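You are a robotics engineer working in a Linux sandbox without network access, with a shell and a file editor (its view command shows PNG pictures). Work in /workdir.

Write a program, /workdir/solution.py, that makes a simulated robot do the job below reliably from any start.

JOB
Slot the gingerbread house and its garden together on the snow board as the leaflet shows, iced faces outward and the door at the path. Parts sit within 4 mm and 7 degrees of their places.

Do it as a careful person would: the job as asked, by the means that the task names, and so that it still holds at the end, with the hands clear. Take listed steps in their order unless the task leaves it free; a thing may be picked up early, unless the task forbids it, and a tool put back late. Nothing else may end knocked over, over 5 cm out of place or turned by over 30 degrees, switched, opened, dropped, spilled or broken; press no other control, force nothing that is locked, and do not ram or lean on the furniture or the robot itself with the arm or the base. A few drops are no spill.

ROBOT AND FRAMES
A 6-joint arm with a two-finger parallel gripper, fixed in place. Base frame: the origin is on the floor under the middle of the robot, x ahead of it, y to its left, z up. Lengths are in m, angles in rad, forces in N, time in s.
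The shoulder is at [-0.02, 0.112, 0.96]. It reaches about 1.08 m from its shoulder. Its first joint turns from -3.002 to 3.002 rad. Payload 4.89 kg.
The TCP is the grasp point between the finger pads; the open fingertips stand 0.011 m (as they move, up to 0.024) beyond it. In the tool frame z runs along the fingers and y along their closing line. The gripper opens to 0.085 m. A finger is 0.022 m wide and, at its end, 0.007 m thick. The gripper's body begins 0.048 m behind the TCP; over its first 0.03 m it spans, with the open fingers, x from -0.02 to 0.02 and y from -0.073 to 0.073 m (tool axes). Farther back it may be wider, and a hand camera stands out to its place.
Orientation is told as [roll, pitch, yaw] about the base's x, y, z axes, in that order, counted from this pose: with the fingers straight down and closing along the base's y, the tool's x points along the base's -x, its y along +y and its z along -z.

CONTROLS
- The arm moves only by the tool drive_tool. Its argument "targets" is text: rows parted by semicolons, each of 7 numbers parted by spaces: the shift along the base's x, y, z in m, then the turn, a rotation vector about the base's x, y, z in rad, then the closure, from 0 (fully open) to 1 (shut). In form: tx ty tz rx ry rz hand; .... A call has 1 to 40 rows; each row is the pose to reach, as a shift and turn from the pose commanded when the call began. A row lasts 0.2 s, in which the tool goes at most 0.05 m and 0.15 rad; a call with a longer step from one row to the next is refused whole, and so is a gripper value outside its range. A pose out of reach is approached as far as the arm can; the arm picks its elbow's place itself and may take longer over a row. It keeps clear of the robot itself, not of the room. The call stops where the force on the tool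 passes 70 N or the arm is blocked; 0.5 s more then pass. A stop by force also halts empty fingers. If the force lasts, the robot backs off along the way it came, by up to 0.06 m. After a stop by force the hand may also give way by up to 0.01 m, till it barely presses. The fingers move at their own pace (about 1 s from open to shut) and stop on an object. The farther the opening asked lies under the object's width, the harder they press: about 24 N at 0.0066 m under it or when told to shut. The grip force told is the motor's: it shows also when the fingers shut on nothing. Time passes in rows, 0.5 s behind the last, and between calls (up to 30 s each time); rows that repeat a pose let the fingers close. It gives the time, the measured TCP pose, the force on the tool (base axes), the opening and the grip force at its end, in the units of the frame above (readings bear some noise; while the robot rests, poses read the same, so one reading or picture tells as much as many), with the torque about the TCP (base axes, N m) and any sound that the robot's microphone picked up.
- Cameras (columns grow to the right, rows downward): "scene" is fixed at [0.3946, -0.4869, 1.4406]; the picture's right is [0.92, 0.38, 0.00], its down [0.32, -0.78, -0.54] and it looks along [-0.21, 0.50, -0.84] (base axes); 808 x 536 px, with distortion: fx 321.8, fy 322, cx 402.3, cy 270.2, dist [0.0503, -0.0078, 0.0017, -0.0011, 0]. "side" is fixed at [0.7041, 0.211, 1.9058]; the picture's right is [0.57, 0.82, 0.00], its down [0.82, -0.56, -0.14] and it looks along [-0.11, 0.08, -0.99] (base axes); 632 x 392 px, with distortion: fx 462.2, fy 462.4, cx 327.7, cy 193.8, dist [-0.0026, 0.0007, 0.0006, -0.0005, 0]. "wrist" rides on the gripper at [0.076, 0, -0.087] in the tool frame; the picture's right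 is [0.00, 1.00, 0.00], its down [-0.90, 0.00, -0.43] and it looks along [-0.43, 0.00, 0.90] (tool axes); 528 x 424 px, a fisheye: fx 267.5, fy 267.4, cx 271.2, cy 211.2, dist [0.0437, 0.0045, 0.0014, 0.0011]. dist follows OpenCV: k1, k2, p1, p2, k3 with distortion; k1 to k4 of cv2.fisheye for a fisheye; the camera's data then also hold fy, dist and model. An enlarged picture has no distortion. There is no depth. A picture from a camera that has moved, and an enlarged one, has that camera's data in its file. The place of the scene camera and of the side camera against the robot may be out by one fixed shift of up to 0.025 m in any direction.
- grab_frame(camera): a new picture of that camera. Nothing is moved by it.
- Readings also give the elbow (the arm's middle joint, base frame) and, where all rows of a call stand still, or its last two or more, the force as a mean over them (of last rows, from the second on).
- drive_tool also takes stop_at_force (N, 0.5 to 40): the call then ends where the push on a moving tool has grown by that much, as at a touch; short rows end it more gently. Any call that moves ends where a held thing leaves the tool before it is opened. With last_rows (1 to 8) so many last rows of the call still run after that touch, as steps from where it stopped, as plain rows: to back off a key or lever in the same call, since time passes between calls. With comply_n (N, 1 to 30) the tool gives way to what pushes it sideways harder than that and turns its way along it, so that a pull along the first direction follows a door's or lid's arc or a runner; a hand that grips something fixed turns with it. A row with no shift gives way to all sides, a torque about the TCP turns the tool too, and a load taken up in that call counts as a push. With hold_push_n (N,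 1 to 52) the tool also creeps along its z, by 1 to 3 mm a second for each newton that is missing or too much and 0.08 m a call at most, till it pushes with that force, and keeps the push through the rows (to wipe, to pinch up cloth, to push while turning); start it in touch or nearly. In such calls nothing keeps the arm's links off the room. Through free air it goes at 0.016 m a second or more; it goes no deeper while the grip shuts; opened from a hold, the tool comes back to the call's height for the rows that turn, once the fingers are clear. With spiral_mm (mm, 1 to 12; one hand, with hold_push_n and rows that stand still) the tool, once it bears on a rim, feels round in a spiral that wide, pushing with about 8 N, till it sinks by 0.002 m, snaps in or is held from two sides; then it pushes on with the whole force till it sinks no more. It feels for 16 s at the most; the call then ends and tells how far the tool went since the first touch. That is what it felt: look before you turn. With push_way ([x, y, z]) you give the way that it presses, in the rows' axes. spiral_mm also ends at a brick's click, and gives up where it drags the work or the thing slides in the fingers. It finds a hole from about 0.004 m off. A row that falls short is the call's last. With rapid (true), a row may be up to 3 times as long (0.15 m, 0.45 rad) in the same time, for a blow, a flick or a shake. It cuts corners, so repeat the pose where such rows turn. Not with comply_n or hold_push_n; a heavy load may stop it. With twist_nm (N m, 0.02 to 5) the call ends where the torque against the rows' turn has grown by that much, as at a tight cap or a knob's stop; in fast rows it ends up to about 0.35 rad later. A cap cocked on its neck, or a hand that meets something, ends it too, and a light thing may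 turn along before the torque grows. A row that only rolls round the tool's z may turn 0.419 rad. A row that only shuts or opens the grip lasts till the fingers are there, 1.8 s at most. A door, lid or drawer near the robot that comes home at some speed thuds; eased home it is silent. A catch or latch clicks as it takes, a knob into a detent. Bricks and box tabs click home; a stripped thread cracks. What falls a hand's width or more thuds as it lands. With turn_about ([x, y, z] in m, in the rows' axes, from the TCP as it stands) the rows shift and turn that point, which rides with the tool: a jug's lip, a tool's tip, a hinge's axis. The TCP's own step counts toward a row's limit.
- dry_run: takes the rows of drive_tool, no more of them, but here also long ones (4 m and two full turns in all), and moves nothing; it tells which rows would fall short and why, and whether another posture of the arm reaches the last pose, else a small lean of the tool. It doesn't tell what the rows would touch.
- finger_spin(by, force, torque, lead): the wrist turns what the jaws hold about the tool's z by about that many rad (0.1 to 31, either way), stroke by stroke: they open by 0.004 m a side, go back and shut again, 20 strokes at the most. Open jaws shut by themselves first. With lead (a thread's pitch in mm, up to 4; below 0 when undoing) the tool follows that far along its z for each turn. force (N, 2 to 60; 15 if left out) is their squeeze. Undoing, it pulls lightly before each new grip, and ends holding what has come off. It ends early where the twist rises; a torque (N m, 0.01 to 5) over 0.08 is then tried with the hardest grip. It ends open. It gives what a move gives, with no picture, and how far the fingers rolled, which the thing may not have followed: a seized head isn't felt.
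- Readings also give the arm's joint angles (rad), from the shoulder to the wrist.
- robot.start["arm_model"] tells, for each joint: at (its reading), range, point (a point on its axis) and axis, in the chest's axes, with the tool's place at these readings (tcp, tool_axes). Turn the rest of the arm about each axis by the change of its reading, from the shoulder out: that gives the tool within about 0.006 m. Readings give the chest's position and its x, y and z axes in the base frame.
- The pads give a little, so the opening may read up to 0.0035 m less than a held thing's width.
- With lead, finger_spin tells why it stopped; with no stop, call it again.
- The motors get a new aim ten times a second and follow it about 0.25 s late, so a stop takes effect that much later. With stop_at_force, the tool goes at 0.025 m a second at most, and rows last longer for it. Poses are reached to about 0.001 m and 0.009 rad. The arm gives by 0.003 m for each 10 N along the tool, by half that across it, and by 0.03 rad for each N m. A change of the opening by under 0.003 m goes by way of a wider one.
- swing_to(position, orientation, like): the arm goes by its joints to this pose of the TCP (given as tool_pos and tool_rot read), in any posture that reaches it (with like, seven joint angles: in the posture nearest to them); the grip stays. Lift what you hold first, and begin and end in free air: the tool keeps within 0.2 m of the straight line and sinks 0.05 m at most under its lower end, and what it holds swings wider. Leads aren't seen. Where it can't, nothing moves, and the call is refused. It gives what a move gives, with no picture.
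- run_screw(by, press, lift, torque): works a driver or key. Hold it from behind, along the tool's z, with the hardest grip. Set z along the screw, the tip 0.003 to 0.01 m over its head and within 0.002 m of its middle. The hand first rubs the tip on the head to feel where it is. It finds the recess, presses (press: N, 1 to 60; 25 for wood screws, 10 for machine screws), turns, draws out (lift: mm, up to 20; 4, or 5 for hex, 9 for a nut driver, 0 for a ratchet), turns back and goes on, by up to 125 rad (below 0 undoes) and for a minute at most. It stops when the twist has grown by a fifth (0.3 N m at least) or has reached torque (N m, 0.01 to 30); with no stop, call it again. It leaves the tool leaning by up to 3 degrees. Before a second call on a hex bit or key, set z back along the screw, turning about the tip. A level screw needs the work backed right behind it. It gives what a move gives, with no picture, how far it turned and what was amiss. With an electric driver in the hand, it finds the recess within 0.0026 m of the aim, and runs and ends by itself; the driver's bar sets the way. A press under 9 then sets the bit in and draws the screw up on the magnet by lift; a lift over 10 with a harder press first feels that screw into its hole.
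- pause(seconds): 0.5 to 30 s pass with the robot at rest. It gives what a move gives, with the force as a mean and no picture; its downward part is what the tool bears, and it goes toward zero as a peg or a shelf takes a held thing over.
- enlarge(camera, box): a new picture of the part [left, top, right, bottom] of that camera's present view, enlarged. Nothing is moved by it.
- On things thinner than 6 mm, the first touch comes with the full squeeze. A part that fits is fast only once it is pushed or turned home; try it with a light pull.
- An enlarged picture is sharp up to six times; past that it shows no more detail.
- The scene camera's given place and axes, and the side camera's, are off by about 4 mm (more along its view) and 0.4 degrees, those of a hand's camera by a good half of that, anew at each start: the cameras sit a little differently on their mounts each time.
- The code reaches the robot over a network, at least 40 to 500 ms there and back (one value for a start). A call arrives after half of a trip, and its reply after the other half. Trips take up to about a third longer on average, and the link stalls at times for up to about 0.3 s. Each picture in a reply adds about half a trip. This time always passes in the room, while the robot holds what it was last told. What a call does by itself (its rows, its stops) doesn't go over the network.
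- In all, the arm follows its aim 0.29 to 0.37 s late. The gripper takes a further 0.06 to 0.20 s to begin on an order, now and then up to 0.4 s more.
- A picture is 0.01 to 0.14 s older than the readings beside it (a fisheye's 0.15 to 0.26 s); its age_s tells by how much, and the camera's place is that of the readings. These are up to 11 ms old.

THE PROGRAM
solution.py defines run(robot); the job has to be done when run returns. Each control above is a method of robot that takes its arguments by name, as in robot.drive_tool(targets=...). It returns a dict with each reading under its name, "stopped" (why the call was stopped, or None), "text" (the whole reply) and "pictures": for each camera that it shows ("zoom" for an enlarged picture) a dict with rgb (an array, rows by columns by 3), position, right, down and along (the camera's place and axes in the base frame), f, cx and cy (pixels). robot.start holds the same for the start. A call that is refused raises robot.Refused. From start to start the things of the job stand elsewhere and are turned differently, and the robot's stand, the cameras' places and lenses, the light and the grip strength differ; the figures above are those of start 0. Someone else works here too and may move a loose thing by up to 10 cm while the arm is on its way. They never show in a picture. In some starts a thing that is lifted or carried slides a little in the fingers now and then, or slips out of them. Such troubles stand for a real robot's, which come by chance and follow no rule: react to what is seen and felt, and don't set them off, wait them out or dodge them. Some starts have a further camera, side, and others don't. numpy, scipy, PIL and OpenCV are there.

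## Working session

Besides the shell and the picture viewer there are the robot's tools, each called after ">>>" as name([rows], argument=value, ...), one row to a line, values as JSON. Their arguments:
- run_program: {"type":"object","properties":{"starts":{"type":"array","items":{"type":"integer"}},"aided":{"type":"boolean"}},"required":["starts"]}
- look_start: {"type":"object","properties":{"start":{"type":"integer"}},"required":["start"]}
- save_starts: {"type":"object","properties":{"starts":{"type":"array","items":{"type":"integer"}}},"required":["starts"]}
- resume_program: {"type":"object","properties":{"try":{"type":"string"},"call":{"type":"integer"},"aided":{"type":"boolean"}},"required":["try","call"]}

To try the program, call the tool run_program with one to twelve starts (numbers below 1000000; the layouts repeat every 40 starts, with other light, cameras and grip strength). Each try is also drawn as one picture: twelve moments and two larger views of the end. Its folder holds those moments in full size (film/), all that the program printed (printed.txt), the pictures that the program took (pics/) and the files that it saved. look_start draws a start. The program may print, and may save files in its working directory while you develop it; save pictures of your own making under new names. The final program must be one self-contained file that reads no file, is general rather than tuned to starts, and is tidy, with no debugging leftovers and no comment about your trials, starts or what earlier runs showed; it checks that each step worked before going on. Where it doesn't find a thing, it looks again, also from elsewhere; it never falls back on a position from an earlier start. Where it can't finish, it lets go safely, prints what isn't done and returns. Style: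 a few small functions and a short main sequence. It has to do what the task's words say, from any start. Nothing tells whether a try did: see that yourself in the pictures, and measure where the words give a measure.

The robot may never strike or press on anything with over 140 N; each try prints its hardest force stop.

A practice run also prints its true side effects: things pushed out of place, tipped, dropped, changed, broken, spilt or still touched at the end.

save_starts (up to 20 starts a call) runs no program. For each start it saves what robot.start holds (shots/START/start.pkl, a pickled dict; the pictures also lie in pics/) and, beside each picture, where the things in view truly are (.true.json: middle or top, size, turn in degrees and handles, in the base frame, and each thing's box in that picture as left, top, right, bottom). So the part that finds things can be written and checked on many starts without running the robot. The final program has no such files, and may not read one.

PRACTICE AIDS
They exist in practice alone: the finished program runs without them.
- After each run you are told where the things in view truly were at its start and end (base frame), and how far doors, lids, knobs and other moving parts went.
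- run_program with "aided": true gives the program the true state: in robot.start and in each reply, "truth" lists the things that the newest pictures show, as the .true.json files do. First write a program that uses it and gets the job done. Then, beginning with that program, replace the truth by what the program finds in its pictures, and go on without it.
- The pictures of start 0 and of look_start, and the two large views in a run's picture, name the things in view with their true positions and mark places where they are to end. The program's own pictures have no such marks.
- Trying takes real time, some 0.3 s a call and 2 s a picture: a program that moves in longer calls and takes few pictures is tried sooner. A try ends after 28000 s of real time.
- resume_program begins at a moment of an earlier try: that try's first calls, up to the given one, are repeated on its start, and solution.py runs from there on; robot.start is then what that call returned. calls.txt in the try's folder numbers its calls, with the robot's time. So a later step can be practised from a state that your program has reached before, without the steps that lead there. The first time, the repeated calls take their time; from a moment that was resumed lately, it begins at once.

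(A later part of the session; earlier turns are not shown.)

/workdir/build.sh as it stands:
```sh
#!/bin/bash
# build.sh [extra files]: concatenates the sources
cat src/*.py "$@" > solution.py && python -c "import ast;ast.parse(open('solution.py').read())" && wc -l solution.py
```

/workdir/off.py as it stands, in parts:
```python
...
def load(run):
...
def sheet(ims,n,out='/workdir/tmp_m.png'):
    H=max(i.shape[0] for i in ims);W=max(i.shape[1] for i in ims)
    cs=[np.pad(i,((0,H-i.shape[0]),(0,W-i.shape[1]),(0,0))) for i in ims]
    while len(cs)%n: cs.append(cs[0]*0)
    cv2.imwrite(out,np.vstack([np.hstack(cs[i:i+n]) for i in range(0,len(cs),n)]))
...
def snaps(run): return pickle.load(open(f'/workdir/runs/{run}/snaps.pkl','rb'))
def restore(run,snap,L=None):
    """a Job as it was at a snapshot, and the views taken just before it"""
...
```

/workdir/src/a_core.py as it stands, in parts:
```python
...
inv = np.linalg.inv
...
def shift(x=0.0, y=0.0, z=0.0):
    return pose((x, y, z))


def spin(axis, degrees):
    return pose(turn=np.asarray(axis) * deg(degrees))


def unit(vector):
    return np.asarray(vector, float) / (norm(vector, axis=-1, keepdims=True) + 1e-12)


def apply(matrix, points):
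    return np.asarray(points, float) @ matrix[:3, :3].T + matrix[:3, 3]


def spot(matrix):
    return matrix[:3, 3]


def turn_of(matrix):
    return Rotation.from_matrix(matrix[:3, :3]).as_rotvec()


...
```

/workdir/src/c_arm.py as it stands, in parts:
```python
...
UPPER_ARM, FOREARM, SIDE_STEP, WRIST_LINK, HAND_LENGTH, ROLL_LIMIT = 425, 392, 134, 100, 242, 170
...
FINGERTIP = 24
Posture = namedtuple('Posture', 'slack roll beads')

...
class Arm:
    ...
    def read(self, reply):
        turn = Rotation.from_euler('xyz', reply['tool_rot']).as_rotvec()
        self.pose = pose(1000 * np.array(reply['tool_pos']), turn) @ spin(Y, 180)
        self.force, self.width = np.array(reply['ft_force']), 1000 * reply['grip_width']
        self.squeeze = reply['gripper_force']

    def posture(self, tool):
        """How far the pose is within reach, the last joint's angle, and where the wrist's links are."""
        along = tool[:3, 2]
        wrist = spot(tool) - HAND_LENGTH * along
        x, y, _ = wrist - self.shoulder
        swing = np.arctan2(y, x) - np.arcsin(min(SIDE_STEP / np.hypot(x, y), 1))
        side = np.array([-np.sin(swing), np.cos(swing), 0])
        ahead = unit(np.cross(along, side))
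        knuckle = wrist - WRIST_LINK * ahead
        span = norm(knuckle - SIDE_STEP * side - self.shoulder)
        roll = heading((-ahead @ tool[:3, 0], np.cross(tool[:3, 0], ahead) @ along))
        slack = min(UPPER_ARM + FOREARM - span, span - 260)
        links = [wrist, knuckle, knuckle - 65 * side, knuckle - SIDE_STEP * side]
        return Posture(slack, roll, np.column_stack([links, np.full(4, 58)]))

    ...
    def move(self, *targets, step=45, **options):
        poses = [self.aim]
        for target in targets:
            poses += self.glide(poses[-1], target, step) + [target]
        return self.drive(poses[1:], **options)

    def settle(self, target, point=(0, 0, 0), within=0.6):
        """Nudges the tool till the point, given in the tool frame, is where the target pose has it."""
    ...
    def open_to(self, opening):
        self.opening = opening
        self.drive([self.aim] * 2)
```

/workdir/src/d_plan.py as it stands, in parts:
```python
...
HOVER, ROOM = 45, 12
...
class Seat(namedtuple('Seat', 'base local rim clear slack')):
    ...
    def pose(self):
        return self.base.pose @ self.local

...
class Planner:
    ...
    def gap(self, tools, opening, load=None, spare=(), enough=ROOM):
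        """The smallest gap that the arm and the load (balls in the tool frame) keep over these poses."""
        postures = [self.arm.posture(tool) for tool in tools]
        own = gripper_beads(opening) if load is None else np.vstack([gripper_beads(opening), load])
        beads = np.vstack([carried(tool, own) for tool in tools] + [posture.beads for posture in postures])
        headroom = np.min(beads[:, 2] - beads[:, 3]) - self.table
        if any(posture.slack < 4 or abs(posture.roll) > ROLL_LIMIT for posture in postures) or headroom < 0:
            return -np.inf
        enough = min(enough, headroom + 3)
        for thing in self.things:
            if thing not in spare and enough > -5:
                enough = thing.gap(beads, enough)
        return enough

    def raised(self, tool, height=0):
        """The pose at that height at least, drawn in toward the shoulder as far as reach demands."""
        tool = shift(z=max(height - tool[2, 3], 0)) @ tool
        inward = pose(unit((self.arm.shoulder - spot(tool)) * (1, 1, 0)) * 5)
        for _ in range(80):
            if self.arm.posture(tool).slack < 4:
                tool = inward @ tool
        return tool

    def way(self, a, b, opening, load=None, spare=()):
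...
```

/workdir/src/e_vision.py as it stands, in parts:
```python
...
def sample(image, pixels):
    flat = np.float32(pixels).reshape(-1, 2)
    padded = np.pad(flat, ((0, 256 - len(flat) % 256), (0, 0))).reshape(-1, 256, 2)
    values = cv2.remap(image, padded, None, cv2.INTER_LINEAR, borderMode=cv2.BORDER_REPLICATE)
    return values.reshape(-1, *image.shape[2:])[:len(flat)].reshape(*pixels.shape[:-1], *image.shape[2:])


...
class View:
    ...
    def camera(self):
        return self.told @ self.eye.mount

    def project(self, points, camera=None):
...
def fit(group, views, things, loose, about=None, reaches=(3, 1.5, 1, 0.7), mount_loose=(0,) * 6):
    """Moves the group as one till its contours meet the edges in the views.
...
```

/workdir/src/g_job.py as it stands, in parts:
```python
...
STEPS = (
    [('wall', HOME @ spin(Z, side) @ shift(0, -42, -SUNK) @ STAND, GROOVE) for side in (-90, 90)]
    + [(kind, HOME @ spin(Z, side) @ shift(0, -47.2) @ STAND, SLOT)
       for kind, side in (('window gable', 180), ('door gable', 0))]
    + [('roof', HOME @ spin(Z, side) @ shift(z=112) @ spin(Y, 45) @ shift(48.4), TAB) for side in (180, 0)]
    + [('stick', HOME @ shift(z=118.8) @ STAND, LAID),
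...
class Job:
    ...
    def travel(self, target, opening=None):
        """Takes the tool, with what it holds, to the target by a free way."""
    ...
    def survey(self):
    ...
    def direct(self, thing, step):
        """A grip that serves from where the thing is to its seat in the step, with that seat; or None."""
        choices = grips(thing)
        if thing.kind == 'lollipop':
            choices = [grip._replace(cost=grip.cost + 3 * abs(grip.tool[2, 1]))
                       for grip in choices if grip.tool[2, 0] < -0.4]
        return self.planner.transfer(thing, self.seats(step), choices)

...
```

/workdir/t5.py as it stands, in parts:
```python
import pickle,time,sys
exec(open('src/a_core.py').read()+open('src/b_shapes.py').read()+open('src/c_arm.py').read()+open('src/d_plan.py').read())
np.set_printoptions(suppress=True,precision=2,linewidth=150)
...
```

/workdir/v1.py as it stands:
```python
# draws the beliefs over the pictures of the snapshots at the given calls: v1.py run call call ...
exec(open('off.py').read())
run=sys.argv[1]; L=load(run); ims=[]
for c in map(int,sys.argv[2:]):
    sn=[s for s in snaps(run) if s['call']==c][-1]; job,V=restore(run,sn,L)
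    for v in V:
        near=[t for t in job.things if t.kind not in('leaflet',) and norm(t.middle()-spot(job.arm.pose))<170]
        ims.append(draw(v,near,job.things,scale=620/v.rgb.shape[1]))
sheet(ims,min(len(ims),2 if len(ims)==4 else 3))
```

```bash
cd /workdir && tail -32 runs/014_start0/trace.txt | cut -c1-200; echo; tail -22 runs/014_start1/trace.txt | cut -c1-200; cat > t16.py <<'E'
exec(open('off.py').read())
L=pickle.load(open('runs/%s/log.pkl'%sys.argv[1],'rb'))
for i,(n,kw,r) in enumerate(L):
    if n=='drive_tool' and int(sys.argv[2])<=i<=int(sys.argv[3]):
        print(i,len(kw['targets'].split(';')),np.round(1000*np.array(r['tool_pos']),1),np.round(r['tool_rot'],2), 'w %.1f sq %.1f'%(1000*r['grip_width'],r['gripper_force']),r['ft_force'], kw['targets'].split(';')[-1], [l for l in r['text'].split('\n') if 'crash' in l or 'sound' in l], (r['stopped'] or '')[:80])
E
python t16.py 014_start7 0 12
```

```text
[158 t349] inspect met 0.89
[158 t349] sits True [ 1.39  0.42 -0.68] [ 0.11 -0.29 -0.16] belief-true [-0.  -2.  -0.3] tilt 45
[158 t349] do DONE roof cpu 10
[158 t349] direct roof [ 678.3 -165.8  743.7] yaw 32.6: lean 0>45 cpu 2.0
[160 t357] check_place True moved [ 0.07 -0.03 -0.37] [ 0.04 -0.04  0.02] belief-true [ 0.3 -0.8 -0.2] tilt 0
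[165 t367] close_on True width 18.4 squeeze 13.9 force [ 0.4 -0.1 -0.1]
[166 t369] showing_pose from hover [0. 0.] cpu 1.0
[171 t383] check_hold met 0.81 moved [ 0.32 -0.78  0.13] [-0.39 -0.96 -0.16] w 18.4 sq 14.1 belief-true [-0.3  0.9 -0.2] tilt 45
[177 t395] lower True at [-0.45  0.71  8.15] [-0.08 -0.02  0.21] dF [ 0.2 -0.6 -1.1]
[178 t397] lower True at [-0.37  0.31  0.3 ] [-0.08 -0.02  0.21] dF [0.  0.7 0.9]
[180 t397] check_hold met 0.84 moved [ 0.15 -0.12  0.09] [ 0.06 -0.21 -0.05] w 18.4 sq 14.1 belief-true [-0.5  0.9  0.6] tilt 46
[180 t397] sits True [-0.23 -0.24  0.28] [-0.08 -0.2   0.22] belief-true [-0.5  0.9  0.6] tilt 46
[184 t408] inspect met 0.90
[184 t408] sits True [-0.21  0.34 -1.95] [ 0.8  -0.23 -0.09] belief-true [-1.1  1.4 -0. ] tilt 45
[184 t408] do DONE roof cpu 10
[184 t408] direct stick [ 558.8 -127.   755.4] yaw 76.8: lean 0>0 cpu 0.0
[186 t413] check_place True moved [0.1  0.06 0.22] [-0.   -0.12 -0.  ] belief-true [-0.2  0.2  1.5] tilt 90
[190 t420] close_on True width 12.0 squeeze 15.2 force [0.2 0.7 0.8]
[191 t423] showing_pose from hover [0. 0.] cpu 0.3
[194 t428] check_hold met 0.65 moved [ 0.02 -0.27 -0.26] [-0.02  0.    0.  ] w 12.0 sq 16.0 belief-true [0.3 0.3 1.2] tilt 90
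[199 t437] lower True at [1.41 0.63 0.73] [ 0.09 -0.21 -0.11] dF [-0.1 -1.4 -0.8]
[201 t437] check_hold met 0.75 moved [ 0.02 -0.38 -0.04] [0.09 0.01 0.  ] w 12.0 sq 14.7 belief-true [ 0.5 -0.2  1. ] tilt 90
[201 t437] sits True [1.52 0.26 0.41] [ 0.15 -0.07 -0.11] belief-true [ 0.5 -0.2  1. ] tilt 90
[205 t445] inspect met 0.74
[205 t445] sits True [ 1.18 -0.06  0.  ] [-0.   -0.09  0.  ] belief-true [0.1 0.5 0.6] tilt 90
[205 t445] do DONE stick cpu 3
[205 t445] direct forked fir [639.9 536.2 783.5] yaw -89.7: lean 0>0 cpu 0.1
[207 t450] check_place True moved [ 0.03  0.   -0.22] [-0.02 -0.01 -0.03] belief-true [0.1 0.1 0.5] tilt 0
[212 t460] drive_tool STOPPED  ['heard: crash'] [0.9, -0.1, 0.4]
[212 t460] close_on False width 10.8 squeeze 15.1 force [ 0.9 -0.1  0.4]
[214 t463] direct forked fir [640.1 536.1 783.5] yaw -89.7: lean 0>0 cpu 0.1
[216 t465] check_place False moved [ 0.24 -0.    0.35] [ 0.13 -0.01  0.  ] belief-true [  9.7 472.9  -1.5] tilt 0

[194 t374] check_hold met 0.71 moved [-0.09  0.11  0.28] [-0.06 -0.04 -0.07] w 6.8 sq 4.5 belief-true [-0.5  0.7 -0.4] tilt 0
[197 t379] check_hold met 0.92 moved [-0.09  0.03  0.33] [-0.07 -0.05 -0.01] w 6.8 sq 4.0 belief-true [-0.7  0.8  0.6] tilt 0
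[203 t388] lower True at [0.28 7.92 0.81] [ 0.05 -0.14  0.06] dF [0.1 0.  0.2]
[204 t390] lower True at [0.48 0.02 0.51] [ 0.05 -0.14  0.06] dF [0.3 0.2 0.8]
[206 t390] check_hold met 0.87 moved [ 0.61  0.02 -0.03] [ 0.03 -0.    0.31] w 6.8 sq 3.9 belief-true [-0.8  0.6 -0.6] tilt 0
[206 t390] sits True [0.93 0.14 0.27] [ 0.04 -0.23  0.31] belief-true [-0.8  0.6 -0.6] tilt 0
[210 t398] inspect met 0.78
[210 t398] sits False [ 1.69  3.6  -4.63] [ 1.8  -0.6  -0.04] belief-true [ 2.9 -0.4  3.8] tilt 0
[210 t398] direct forked fir [682.9 201.6 786.8] yaw -90.7: lean 2>0 cpu 0.1
[212 t403] check_place True moved [ 0.17 -0.    1.93] [0.54 0.01 0.02] belief-true [ 0.6 -0.6  3.7] tilt 0
[216 t409] drive_tool STOPPED  ['heard: crash'] [0.1, 0.3, 0.2]
[216 t409] close_on True width 8.2 squeeze 34.2 force [0.1 0.3 0.2]
[217 t411] showing_pose from hover [179.  45.] cpu 0.4
[220 t416] check_hold met 0.15 moved [-42.89   6.1   -0.03] [  0.24   0.13 -26.71] w 8.2 sq 34.2 belief-true [-82.7 258.4  81.3] tilt 0
[223 t421] check_hold met 0.29 moved [ -0.87 -12.13   1.24] [-0.3  -0.04 -5.26] w 8.2 sq 34.3 belief-true [ 74.  140.1  10.5] tilt 0
[229 t430] lower True at [-0.3   7.92 -0.09] [-0.01  0.06  0.09] dF [-0.2 -0.3 -0.1]
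[230 t432] lower True at [-0.3   0.22 -0.19] [-0.01  0.06  0.09] dF [ 0.8 -0.9  0. ]
[232 t432] check_hold met 0.35 moved [0.55 0.08 0.07] [-0.02 -0.    0.23] w 8.2 sq 34.5 belief-true [ 74.2 143.1  -1.3] tilt 0
[232 t432] sits True [0.21 0.41 0.14] [-0.09 -0.08  0.29] belief-true [ 74.2 143.1  -1.3] tilt 0
[236 t441] inspect met 0.08
[236 t441] direct forked fir [679.3 202.8 783.3] yaw -90.0: lean 0>0 cpu 0.1
[238 t446] check_place False moved [ 0.06 -0.   -0.23] [-0.09  0.01 -0.02] belief-true [ 74.6 142.8  -1.7] tilt 0
1 13 [ 601.6  251.6 1093.8] [0.   0.09 0.  ] w 85.2 sq 0.1 [0.3, 0.2, -0.6]  0.02918 0.44150 0.05961 0.00000 0.08727 0.00000 0.00000 [] 
4 16 [590.7 191.7 911.7] [-0.    0.   -1.56] w 85.2 sq 0.0 [0.1, -0.2, 0.3]  -0.00950 -0.05922 -0.18280 -0.06856 -0.06852 -1.57024 0.00000 [] 
6 40 [ 538.2  171.8 1032.3] [ 0.04  0.02 -1.63] w 85.2 sq 0.0 [0.0, 0.4, -0.2]  -0.05183 -0.01938 0.11822 0.02424 -0.03925 -0.06052 0.00000 [] 
7 40 [ 480.8  150.4 1031.5] [ 0.08  0.06 -1.71] w 85.2 sq 0.1 [0.5, 0.4, 0.4]  -0.05759 -0.02153 0.00000 0.03107 -0.04221 -0.08066 0.00000 [] 
8 40 [ 423.4  128.2 1031.7] [ 0.11  0.1  -1.81] w 85.2 sq 0.0 [-0.8, 0.1, 0.1]  -0.05759 -0.02153 0.00000 0.03765 -0.03916 -0.10418 0.00000 [] 
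9 40 [ 366.2  107.6 1031.5] [ 0.12  0.16 -1.96] w 85.2 sq 0.1 [-1.4, 0.4, 0.3]  -0.05759 -0.02153 0.00000 0.04975 -0.03256 -0.14947 0.00000 [] 
10 40 [ 308.    85.  1031.6] [ 0.1   0.24 -2.23] w 85.2 sq 0.1 [0.1, -0.2, 0.1]  -0.05759 -0.02153 0.00000 0.07940 -0.01530 -0.26018 0.00000 [] 
11 40 [ 255.6   65.8 1031.7] [-0.13  0.28 -3.06] w 85.2 sq 0.1 [-0.7, 0.2, -0.7]  -0.05759 -0.02153 0.00000 0.25900 0.09299 -0.92806 0.00000 [] 
```

```bash
cd /workdir && python t16.py 014_start0 205 214; echo; python t16.py 014_start1 186 193;  python t16.py 014_start1 207 217; grep -n "fir" -A3 runs/014_start1/trace.txt | head -8 | cut -c1-160
```

```text
206 17 [638.3 536.6 872.7] [-0.    0.   -1.57] w 19.4 sq 0.0 [0.4, -0.5, 0.0]  0.02877 0.21393 -0.10681 0.27312 0.27357 -1.54803 0.77647 [] 
208 3 [639.9 535.5 852.2] [-0.    0.   -1.57] w 19.4 sq 0.0 [0.2, -0.7, -0.6]  0.00027 -0.00010 -0.02100 0.00059 0.00032 -0.00012 0.77647 [] 
209 6 [640.  536.2 827.8] [-0.    0.   -1.57] w 19.4 sq 0.0 [0.7, 0.4, 0.1]  0.00001 0.00000 -0.02400 0.00000 0.00000 -0.00000 0.77647 [] 
210 2 [640.  536.2 827.9] [-0.    0.   -1.57] w 6.5 sq 0.0 [0.2, -0.3, 0.9]  0.00000 0.00000 0.00000 0.00000 0.00000 -0.00000 0.92824 [] 
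211 2 [640.  536.2 827.9] [-0.    0.   -1.57] w 6.5 sq 0.5 [-0.1, 0.6, 0.2]  0.00000 0.00000 0.00000 0.00000 0.00000 -0.00000 0.93235 [] 
212 2 [640.  536.2 827.7] [-0.    0.   -1.57] w 10.8 sq 15.1 [0.9, -0.1, 0.4]  0.00000 0.00000 0.00000 0.00000 0.00000 -0.00000 0.93647 ['heard: crash'] 
213 2 [640.  536.2 827.7] [-0.    0.   -1.57] w 19.5 sq 0.0 [-0.4, 0.9, 0.4]  0.00000 0.00000 0.00000 0.00000 0.00000 -0.00000 0.77647 [] 
214 6 [639.6 536.5 872.3] [-0.    0.   -1.57] w 19.5 sq 0.1 [0.2, -0.1, -0.4]  -0.00002 -0.00001 0.04500 0.00000 0.00000 -0.00000 0.77647 [] 

186 18 [712.4 536.4 872.5] [-0.   -0.    1.51] w 18.9 sq 0.1 [-0.4, 0.6, -0.2]  0.05272 0.21496 -0.10686 -0.26318 0.28057 1.48775 0.77647 [] 
188 3 [712.6 537.5 852.2] [-0.   -0.    1.51] w 18.9 sq 0.0 [-0.2, 0.0, -0.2]  -0.00014 0.00047 -0.02099 -0.00178 -0.00020 0.00092 0.77647 [] 
189 6 [713.3 537.3 827.1] [-0.   -0.    1.51] w 18.9 sq 0.0 [0.0, 0.9, 0.2]  0.00001 -0.00006 -0.02400 0.00000 -0.00000 -0.00000 0.77647 [] 
190 2 [713.3 537.4 827.4] [-0.    0.01  1.51] w 6.8 sq 3.8 [-0.1, 0.1, 0.0]  0.00000 0.00000 0.00000 0.00000 -0.00000 -0.00000 0.92824 [] 
191 6 [713.4 537.2 853.8] [-0.    0.01  1.51] w 6.8 sq 4.0 [-0.8, -0.5, -0.2]  0.00000 0.00000 0.02600 0.00000 -0.00000 -0.00000 0.92824 [] 
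192 13 [539.3 298.9 906.8] [-0.    0.    2.36] w 6.8 sq 4.5 [-0.1, 0.0, 1.3]  -0.17367 -0.23732 0.05449 -0.00235 -0.00008 0.85128 0.92824 [] 
207 2 [679.4 203.  827.2] [-0.    0.01  1.57] w 18.8 sq 0.0 [0.8, 0.4, -0.1]  0.00000 0.00000 0.00000 -0.00000 -0.00000 0.00000 0.77647 [] 
208 5 [678.8 204.  871.8] [-0.    0.01  1.57] w 18.8 sq 0.0 [0.3, 0.0, 0.3]  -0.00010 0.00027 0.04500 -0.00000 -0.00000 0.00000 0.77647 [] 
209 15 [739.1 187.1 888.1] [-0.   -0.35  2.88] w 85.3 sq 0.0 [0.1, -0.2, 0.2]  0.06058 -0.01670 0.01600 0.30116 0.23418 1.29416 0.00000 [] 
211 15 [679.6 201.6 875.6] [-0.03 -0.    1.56] w 19.4 sq 0.1 [0.2, -0.2, 0.2]  -0.06029 0.01456 -0.01210 -0.27843 -0.25313 -1.31153 0.77647 [] 
213 3 [677.3 201.7 854.8] [-0.04 -0.    1.56] w 19.4 sq 0.0 [-0.3, 0.1, 0.3]  -0.00228 -0.00009 -0.02109 -0.00045 -0.00948 0.00012 0.77647 [] 
214 6 [677.3 201.7 830.5] [-0.04 -0.    1.56] w 19.4 sq 0.0 [-0.2, 0.1, -0.6]  0.00098 0.00000 -0.02398 0.00000 -0.00000 -0.00000 0.77647 [] 
215 2 [679.5 201.4 831.6] [-0.04 -0.    1.56] w 19.4 sq 0.0 [-0.5, -1.0, 0.3]  0.00117 -0.00021 0.00057 0.00000 -0.00000 -0.00000 0.77647 [] 
216 2 [679.4 201.4 831.5] [-0.04 -0.    1.56] w 8.2 sq 34.2 [0.1, 0.3, 0.2]  0.00000 0.00000 0.00000 0.00000 -0.00000 -0.00000 0.92824 ['heard: crash'] 
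217 6 [679.  201.3 856.4] [-0.04 -0.    1.56] w 8.2 sq 34.1 [0.1, 0.5, -0.5]  0.00000 0.00000 0.02500 0.00000 -0.00000 -0.00000 0.92824 [] 
97:[185 t358] direct forked fir [713.3 536.8 783.3] yaw -93.8: lean 0>0 cpu 0.1
98-[187 t363] check_place True moved [-0.28  0.01  0.15] [0.02 0.05 0.1 ] belief-true [-0.8  0.1  0.3] tilt 0
99-[190 t368] close_on True width 6.8 squeeze 3.8 force [-0.1  0.1  0. ]
100-[191 t370] showing_pose from hover [179.  45.] cpu 0.4
--
109:[210 t398] direct forked fir [682.9 201.6 786.8] yaw -90.7: lean 2>0 cpu 0.1
110-[212 t403] check_place True moved [ 0.17 -0.    1.93] [0.54 0.01 0.02] belief-true [ 0.6 -0.6  3.7] tilt 0
111-[216 t409] drive_tool STOPPED  ['heard: crash'] [0.1, 0.3, 0.2]
```

```bash
cd /workdir && python v1.py 014_start1 206 210 212
```

```text
(no output)
```

View /workdir/tmp_m.png

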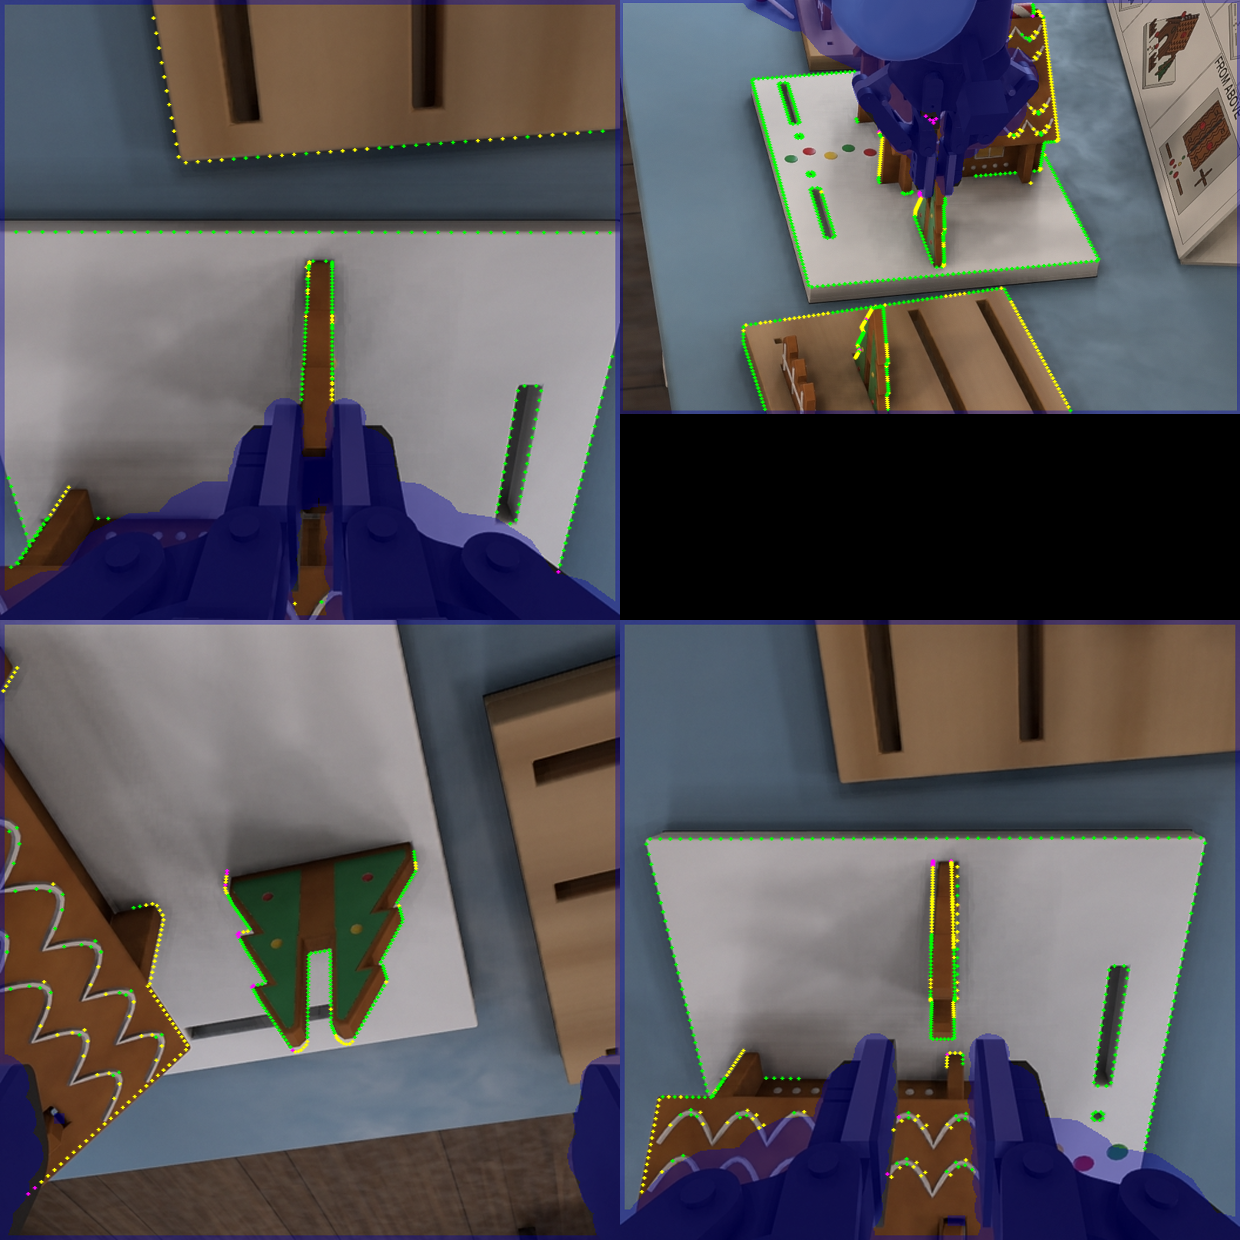

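```bash
cd /workdir && python - <<'E'
def sub(f,a,b):
    s=open(f).read(); assert s.count(a)==1,(f,a,s.count(a)); open(f,'w').write(s.replace(a,b))
sub('src/c_arm.py',"'slack roll beads')","'excess roll beads')")
sub('src/c_arm.py',"slack = min(UPPER_ARM + FOREARM - span, span - 260)\n","excess = span - np.clip(span, 260, UPPER_ARM + FOREARM - 4)\n")
sub('src/c_arm.py',"Posture(slack, roll, np","Posture(excess, roll, np")
sub('src/c_arm.py',"How far the pose is within reach,","How much too far (or, below 0, too near) the pose is,")
sub('src/d_plan.py',"any(posture.slack < 4 or abs","any(posture.excess or abs")
sub('src/d_plan.py','''drawn in toward the shoulder as far as reach demands."""''','''moved toward or from the shoulder as far as reach demands."""''')
sub('src/d_plan.py','''        inward = pose(unit((self.arm.shoulder - spot(tool)) * (1, 1, 0)) * 5)
        for _ in range(80):
            if self.arm.posture(tool).slack < 4:
                tool = inward @ tool
        return tool
''','''        inward = unit((self.arm.shoulder - spot(tool)) * (1, 1, 0))
        for _ in range(40):
            excess = self.arm.posture(tool).excess
            if not excess:
                break
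            tool = pose(inward * (excess + 4 * np.sign(excess))) @ tool
        return tool
''')
E
cat > probe2.py <<'E'

def _run(robot):
    job = Job(robot); job.survey(); arm = job.arm
    def series(label, values, wide=19):
        out = []
        for v in values:
            arm.open_to(wide); arm.open_to(v); out.append('%.1f:%.1f/%.1f' % (v, arm.width, arm.squeeze))
        arm.open_to(wide)
        print(label, ' '.join(out))
    series('air', [8, 7, 6.5, 6.2, 6, 5.8, 5.5, 5, 4, 3, 2, 1])
    wall = [t for t in job.things if t.kind == 'wall'][0]
    grip = job.direct(wall, STEPS[0])[0]
    tool = wall.pose @ grip.tool
    job.travel(tool @ shift(z=-HOVER), 19); arm.move(tool, step=8); arm.settle(tool)
    series('wall', [7, 6.7, 6.4, 6.4, 6.4, 6.1, 6.1, 6.1, 6.1, 5.8, 5.8, 5.5, 5.5, 5.2, 4.5, 3.5])
    arm.move(tool @ shift(z=-HOVER), step=8)
    for kind, y, w in (('forked fir', 53, 37), ('pointed fir', 42, 37)):
        fir = [t for t in job.things if t.kind == kind][0]
        tool = fir.pose @ shift(0, y) @ spin(X, 90) @ spin(Z, 90) @ shift(z=-FINGERTIP)
        if abs(arm.posture(tool).roll) > 120: tool = tool @ spin(Z, 180)
        job.travel(tool @ shift(z=-HOVER), 48); arm.move(tool, step=8); arm.settle(tool)
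        series(kind, [38, 37, 36, 35, 34, 33, 32, 31, 29], 48)
        arm.move(tool @ shift(z=-HOVER), step=8)
E
./build.sh dev.py probe2.py
```

```text
1440 solution.py
```

>>> run_program(starts=[0,1,7])

```text
start 0: the program ran to its end; ended at 268 s after 136 calls; force stops 0; side effects: cottage fir0 broken; cottage fir1 broken; picture: runs/015_start0/film.png
truly, at the start (base frame, m): gingerbread side wall middle [0.69, 0.536, 0.782], turned -90.0 degrees; gingerbread door gable middle [0.74, 0.537, 0.801], turned -90.0 degrees; gingerbread roof panel middle [0.587, 0.762, 0.752], turned 35.0 degrees; gingerbread fence middle [0.59, 0.536, 0.767], turned -90.0 degrees; forked fir half middle [0.64, 0.536, 0.783], turned -90.0 degrees; red lollipop middle [0.504, 0.516, 0.746], turned 148.0 degrees; gingerbread side wall middle [0.679, 0.067, 0.782], turned -86.0 degrees; gingerbread window gable middle [0.729, 0.07, 0.801], turned -86.0 degrees; gingerbread roof panel middle [0.678, -0.165, 0.752], turned 33.0 degrees; gingerbread fence middle [0.58, 0.06, 0.767], turned -86.0 degrees; pointed fir half middle [0.63, 0.063, 0.785], turned -86.0 degrees; red lollipop middle [0.652, -0.027, 0.746], turned -152.0 degrees; peppermint stick middle [0.559, -0.127, 0.754], turned -13.0 degrees; grooved snow board middle [0.64, 0.3, 0.748], turned -90.0 degrees; biscuit rack middle [0.665, 0.536, 0.748], turned -90.0 degrees
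truly, at the end (base frame, m): gingerbread side wall middle [0.69, 0.536, 0.782], turned -90.0 degrees; gingerbread door gable middle [0.74, 0.537, 0.801], turned -90.0 degrees; gingerbread roof panel middle [0.587, 0.762, 0.752], turned 35.0 degrees; gingerbread fence middle [0.59, 0.536, 0.767], turned -90.0 degrees; forked fir half middle [5.8, 3.8, -59.962], turned -90.0 degrees; red lollipop middle [0.504, 0.516, 0.746], turned 148.0 degrees; gingerbread side wall middle [0.679, 0.067, 0.782], turned -86.0 degrees; gingerbread window gable middle [0.729, 0.07, 0.801], turned -86.0 degrees; gingerbread roof panel middle [0.678, -0.165, 0.752], turned 33.0 degrees; gingerbread fence middle [0.58, 0.06, 0.767], turned -86.0 degrees; pointed fir half middle [6.8, 3.8, -59.96], turned -86.0 degrees; red lollipop middle [0.652, -0.027, 0.746], turned -152.0 degrees; peppermint stick middle [0.559, -0.127, 0.754], turned -13.0 degrees; biscuit rack middle [0.654, 0.065, 0.748], turned -86.0 degrees; wooden rest middle [0.559, -0.127, 0.747], turned -13.0 degrees; grooved snow board middle [0.64, 0.3, 0.748], turned -90.0 degrees
air 8.0:7.8/0.0 7.0:6.8/0.0 6.5:7.0/0.0 6.2:5.7/0.1 6.0:7.0/0.2 5.8:5.8/0.1 5.5:5.9/0.0 5.0:4.3/0.0 4.0:4.5/0.0 3.0:2.2/0.1 2.0:1.4/0.0 1.0:0.0/18.5
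wall 7.0:8.2/0.2 6.7:7.1/2.0 6.4:7.1/2.6 6.4:7.0/2.3 6.4:6.9/2.6 6.1:6.8/2.4 6.1:6.7/3.1 6.1:6.8/2.8 6.1:6.6/2.7 5.8:6.6/2.5 5.8:7.0/2.1 5.5:6.7/19.6 5.5:6.5/19.8 5.2:6.8/4.9 4.5:6.8/20.6 3.5:6.9/20.8
[112] drive_tool STOPPED row 2: the held thing left the tool; the commande ['heard: crash'] [-0.5, -0.8, -0.4]
forked fir 38.0:37.9/0.0 37.0:38.0/0.7 36.0:37.7/3.9 35.0:38.2/6.7 34.0:37.8/9.2 33.0:37.9/14.0 32.0:38.1/14.3 31.0:38.0/18.0 29.0:26.9/0.1
pointed fir 38.0:37.8/0.1 37.0:37.8/1.7 36.0:38.1/3.6 35.0:38.1/6.5 34.0:37.8/9.3 33.0:37.8/13.9 32.0:37.9/13.8 31.0:37.9/18.3 29.0:30.5/3.1

start 1: the program ran to its end; ended at 241 s after 141 calls; force stops 0; side effects: cottage fir0 broken; cottage fir1 broken; picture: runs/015_start1/film.png
truly, at the start (base frame, m): gingerbread side wall middle [0.763, 0.533, 0.782], turned -94.0 degrees; gingerbread door gable middle [0.813, 0.53, 0.801], turned -94.0 degrees; gingerbread roof panel middle [0.706, 0.734, 0.752], turned -20.0 degrees; gingerbread fence middle [0.664, 0.54, 0.767], turned -94.0 degrees; forked fir half middle [0.714, 0.537, 0.783], turned -94.0 degrees; red lollipop middle [0.626, 0.578, 0.746], turned 33.0 degrees; gingerbread side wall middle [0.655, 0.063, 0.782], turned -86.0 degrees; gingerbread window gable middle [0.705, 0.067, 0.801], turned -86.0 degrees; gingerbread roof panel middle [0.788, -0.132, 0.752], turned -77.0 degrees; gingerbread fence middle [0.555, 0.056, 0.767], turned -86.0 degrees; pointed fir half middle [0.605, 0.06, 0.785], turned -86.0 degrees; red lollipop middle [0.672, -0.079, 0.746], turned -156.0 degrees; peppermint stick middle [0.531, -0.099, 0.754], turned -12.0 degrees
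truly, at the end (base frame, m): gingerbread side wall middle [0.763, 0.533, 0.782], turned -94.0 degrees; gingerbread door gable middle [0.813, 0.53, 0.801], turned -94.0 degrees; gingerbread roof panel middle [0.706, 0.734, 0.752], turned -20.0 degrees; gingerbread fence middle [0.664, 0.54, 0.767], turned -94.0 degrees; forked fir half middle [5.85, 3.8, -59.962], turned -94.0 degrees; red lollipop middle [0.626, 0.578, 0.746], turned 33.0 degrees; gingerbread side wall middle [0.655, 0.063, 0.782], turned -86.0 degrees; gingerbread window gable middle [0.705, 0.067, 0.801], turned -86.0 degrees; gingerbread roof panel middle [0.788, -0.132, 0.752], turned -77.0 degrees; gingerbread fence middle [0.555, 0.056, 0.767], turned -86.0 degrees; pointed fir half middle [6.85, 3.8, -59.96], turned -86.0 degrees; red lollipop middle [0.672, -0.079, 0.746], turned -156.0 degrees; peppermint stick middle [0.531, -0.099, 0.754], turned -12.0 degrees; biscuit rack middle [0.63, 0.062, 0.748], turned -86.0 degrees; wooden rest middle [0.531, -0.099, 0.747], turned -12.0 degrees; grooved snow board middle [0.69, 0.3, 0.748], turned -90.0 degrees
air 8.0:7.6/0.1 7.0:7.3/0.0 6.5:6.8/0.0 6.2:4.9/0.2 6.0:6.8/0.0 5.8:5.4/0.1 5.5:5.2/0.1 5.0:4.1/0.0 4.0:2.9/0.1 3.0:2.2/0.2 2.0:1.9/0.0 1.0:0.0/29.6
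wall 7.0:7.8/0.1 6.7:6.5/3.2 6.4:6.9/4.4 6.4:6.7/4.6 6.4:7.3/0.1 6.1:6.6/0.3 6.1:6.8/3.0 6.1:7.2/4.6 6.1:6.9/4.9 5.8:6.9/5.0 5.8:6.8/4.8 5.5:6.7/5.4 5.5:6.9/5.0 5.2:6.9/5.1 4.5:6.9/34.5 3.5:6.9/36.0
[113] drive_tool STOPPED row 2: the held thing left the tool; the commande ['heard: crash'] [-0.4, 1.1, -0.3]
forked fir 38.0:38.0/0.2 37.0:37.9/2.9 36.0:37.9/5.2 35.0:37.7/6.8 34.0:37.9/12.1 33.0:38.0/18.8 32.0:31.8/0.0 31.0:30.8/0.1 29.0:29.0/0.1
pointed fir 38.0:38.1/1.3 37.0:38.0/2.4 36.0:38.0/4.9 35.0:38.1/7.1 34.0:37.9/11.6 33.0:37.8/19.7 32.0:38.2/23.3 31.0:31.7/0.1 29.0:29.9/0.1

start 7: the program ran to its end; ended at 263 s after 143 calls; force stops 0; side effects: cottage fir0 broken; cottage fir1 broken; picture: runs/015_start7/film.png
truly, at the start (base frame, m): gingerbread side wall middle [0.667, 0.434, 0.782], turned -91.0 degrees; gingerbread door gable middle [0.717, 0.433, 0.801], turned -91.0 degrees; gingerbread roof panel middle [0.508, 0.634, 0.752], turned -135.0 degrees; gingerbread fence middle [0.567, 0.435, 0.767], turned -91.0 degrees; forked fir half middle [0.617, 0.434, 0.783], turned -91.0 degrees; red lollipop middle [0.432, 0.319, 0.746], turned 55.0 degrees; gingerbread side wall middle [0.62, -0.09, 0.782], turned -93.0 degrees; gingerbread window gable middle [0.67, -0.092, 0.801], turned -93.0 degrees; gingerbread roof panel middle [0.738, -0.316, 0.752], turned -51.0 degrees; gingerbread fence middle [0.52, -0.086, 0.767], turned -93.0 degrees; pointed fir half middle [0.57, -0.088, 0.785], turned -93.0 degrees; red lollipop middle [0.453, -0.121, 0.746], turned -34.0 degrees; peppermint stick middle [0.503, -0.271, 0.754], turned -16.0 degrees; biscuit rack middle [0.595, -0.089, 0.748], turned -93.0 degrees; wooden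 rest middle [0.503, -0.271, 0.747], turned -17.0 degrees; grooved snow board middle [0.59, 0.15, 0.748], turned -90.0 degrees
truly, at the end (base frame, m): gingerbread side wall middle [0.667, 0.434, 0.782], turned -91.0 degrees; gingerbread door gable middle [0.717, 0.433, 0.801], turned -91.0 degrees; gingerbread roof panel middle [0.508, 0.634, 0.752], turned -135.0 degrees; gingerbread fence middle [0.567, 0.435, 0.767], turned -91.0 degrees; forked fir half middle [5.75, 3.65, -59.962], turned -91.0 degrees; red lollipop middle [0.432, 0.319, 0.746], turned 55.0 degrees; gingerbread side wall middle [0.62, -0.09, 0.782], turned -92.0 degrees; gingerbread window gable middle [0.67, -0.092, 0.801], turned -93.0 degrees; gingerbread roof panel middle [0.738, -0.316, 0.752], turned -51.0 degrees; gingerbread fence middle [0.52, -0.086, 0.767], turned -93.0 degrees; pointed fir half middle [6.75, 3.65, -59.96], turned -92.0 degrees; red lollipop middle [0.453, -0.121, 0.746], turned -34.0 degrees; peppermint stick middle [0.503, -0.271, 0.754], turned -16.0 degrees; biscuit rack middle [0.595, -0.089, 0.748], turned -93.0 degrees; wooden rest middle [0.503, -0.271, 0.747], turned -17.0 degrees; grooved snow board middle [0.59, 0.15, 0.748], turned -90.0 degrees
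air 8.0:8.0/0.1 7.0:7.5/0.1 6.5:5.8/0.0 6.2:5.3/0.0 6.0:6.3/0.0 5.8:5.1/0.0 5.5:5.9/0.1 5.0:3.9/0.1 4.0:4.4/0.0 3.0:2.9/0.0 2.0:1.4/0.2 1.0:0.0/25.9
wall 7.0:8.1/0.1 6.7:7.3/2.6 6.4:7.1/4.0 6.4:7.2/4.0 6.4:7.3/3.6 6.1:7.2/4.4 6.1:7.3/4.0 6.1:7.2/4.0 6.1:6.7/3.9 5.8:6.9/4.2 5.8:6.6/4.0 5.5:6.8/3.7 5.5:6.7/3.9 5.2:7.0/4.4 4.5:6.7/27.5 3.5:6.5/29.2
[117] drive_tool STOPPED row 2: the held thing left the tool; the commande ['heard: crash'] [0.0, -0.5, -0.1]
forked fir 38.0:37.8/0.1 37.0:38.0/2.5 36.0:37.8/4.0 35.0:38.1/5.7 34.0:37.7/8.9 33.0:38.1/12.7 32.0:37.7/15.9 31.0:38.0/19.5 29.0:28.6/0.0
[141] drive_tool STOPPED row 1: the held thing left the tool; the commande ['heard: crash'] [0.3, -1.1, 0.3]
pointed fir 38.0:37.9/0.8 37.0:38.1/2.4 36.0:37.9/4.3 35.0:38.1/6.3 34.0:37.9/9.3 33.0:38.1/12.3 32.0:38.0/15.6 31.0:37.8/19.3 29.0:28.8/0.1
```

```bash
cd /workdir && cat > t17.py <<'E'
exec(open('off.py').read())
run='014_start1'; L=load(run)
T=json.load(open(sorted(glob.glob('shots/1/*/*.true.json')+glob.glob('shots/1/*.true.json'))[0]))
T=T['things'] if isinstance(T,dict) else T
for t in T: print(t['name'],t.get('size'))
sn=[s for s in snaps(run) if s['call']==210][-1]; job,V=restore(run,sn,L)
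fir=[t for t in job.things if t.kind=='forked fir'][0]; fir.pose=job.board.pose@STEPS[7][1]
print(fit([fir],V,job.things,(1,.1,.1,3,1,.5)), spot(inv(job.board.pose@STEPS[7][1])@fir.pose),np.degrees(turn_of(inv(job.board.pose@STEPS[7][1])@fir.pose)))
v=V[0]
ims=[]
for z in (3.5,-3.5):
    pts=np.dstack(np.meshgrid(np.arange(-36,36,.125),np.arange(84,0,-.125),[z]))
    im=sample(np.float32(v.picture['rgb']),v.project(apply(fir.pose,pts)))[:,:,::-1].astype(np.uint8).copy()
    cv2.polylines(im,[np.int32((fir.solids[0].start*(1,-1)+(36,84))*8)],True,(0,255,255),1)
    ims.append(im)
print(apply(inv(fir.pose),spot(v.camera())))
sheet(ims,2)
E
python t17.py
```

```text
gingerbread side wall [0.128, 0.007, 0.074]
gingerbread door gable [0.124, 0.007, 0.112]
gingerbread roof panel [0.096, 0.128, 0.024]
gingerbread fence [0.06, 0.007, 0.045]
forked fir half [0.06, 0.007, 0.077]
red lollipop [0.018, 0.018, 0.055]
gingerbread side wall [0.128, 0.007, 0.074]
gingerbread window gable [0.124, 0.007, 0.112]
gingerbread roof panel [0.096, 0.128, 0.024]
gingerbread fence [0.06, 0.007, 0.045]
pointed fir half [0.06, 0.007, 0.08]
red lollipop [0.018, 0.018, 0.055]
peppermint stick [0.012, 0.012, 0.11]
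0.5728643216080402 [0.48 0.01 0.  ] [ 1.4  -0.55 -0.19]
[  43.5   194.64 -164.55]
```

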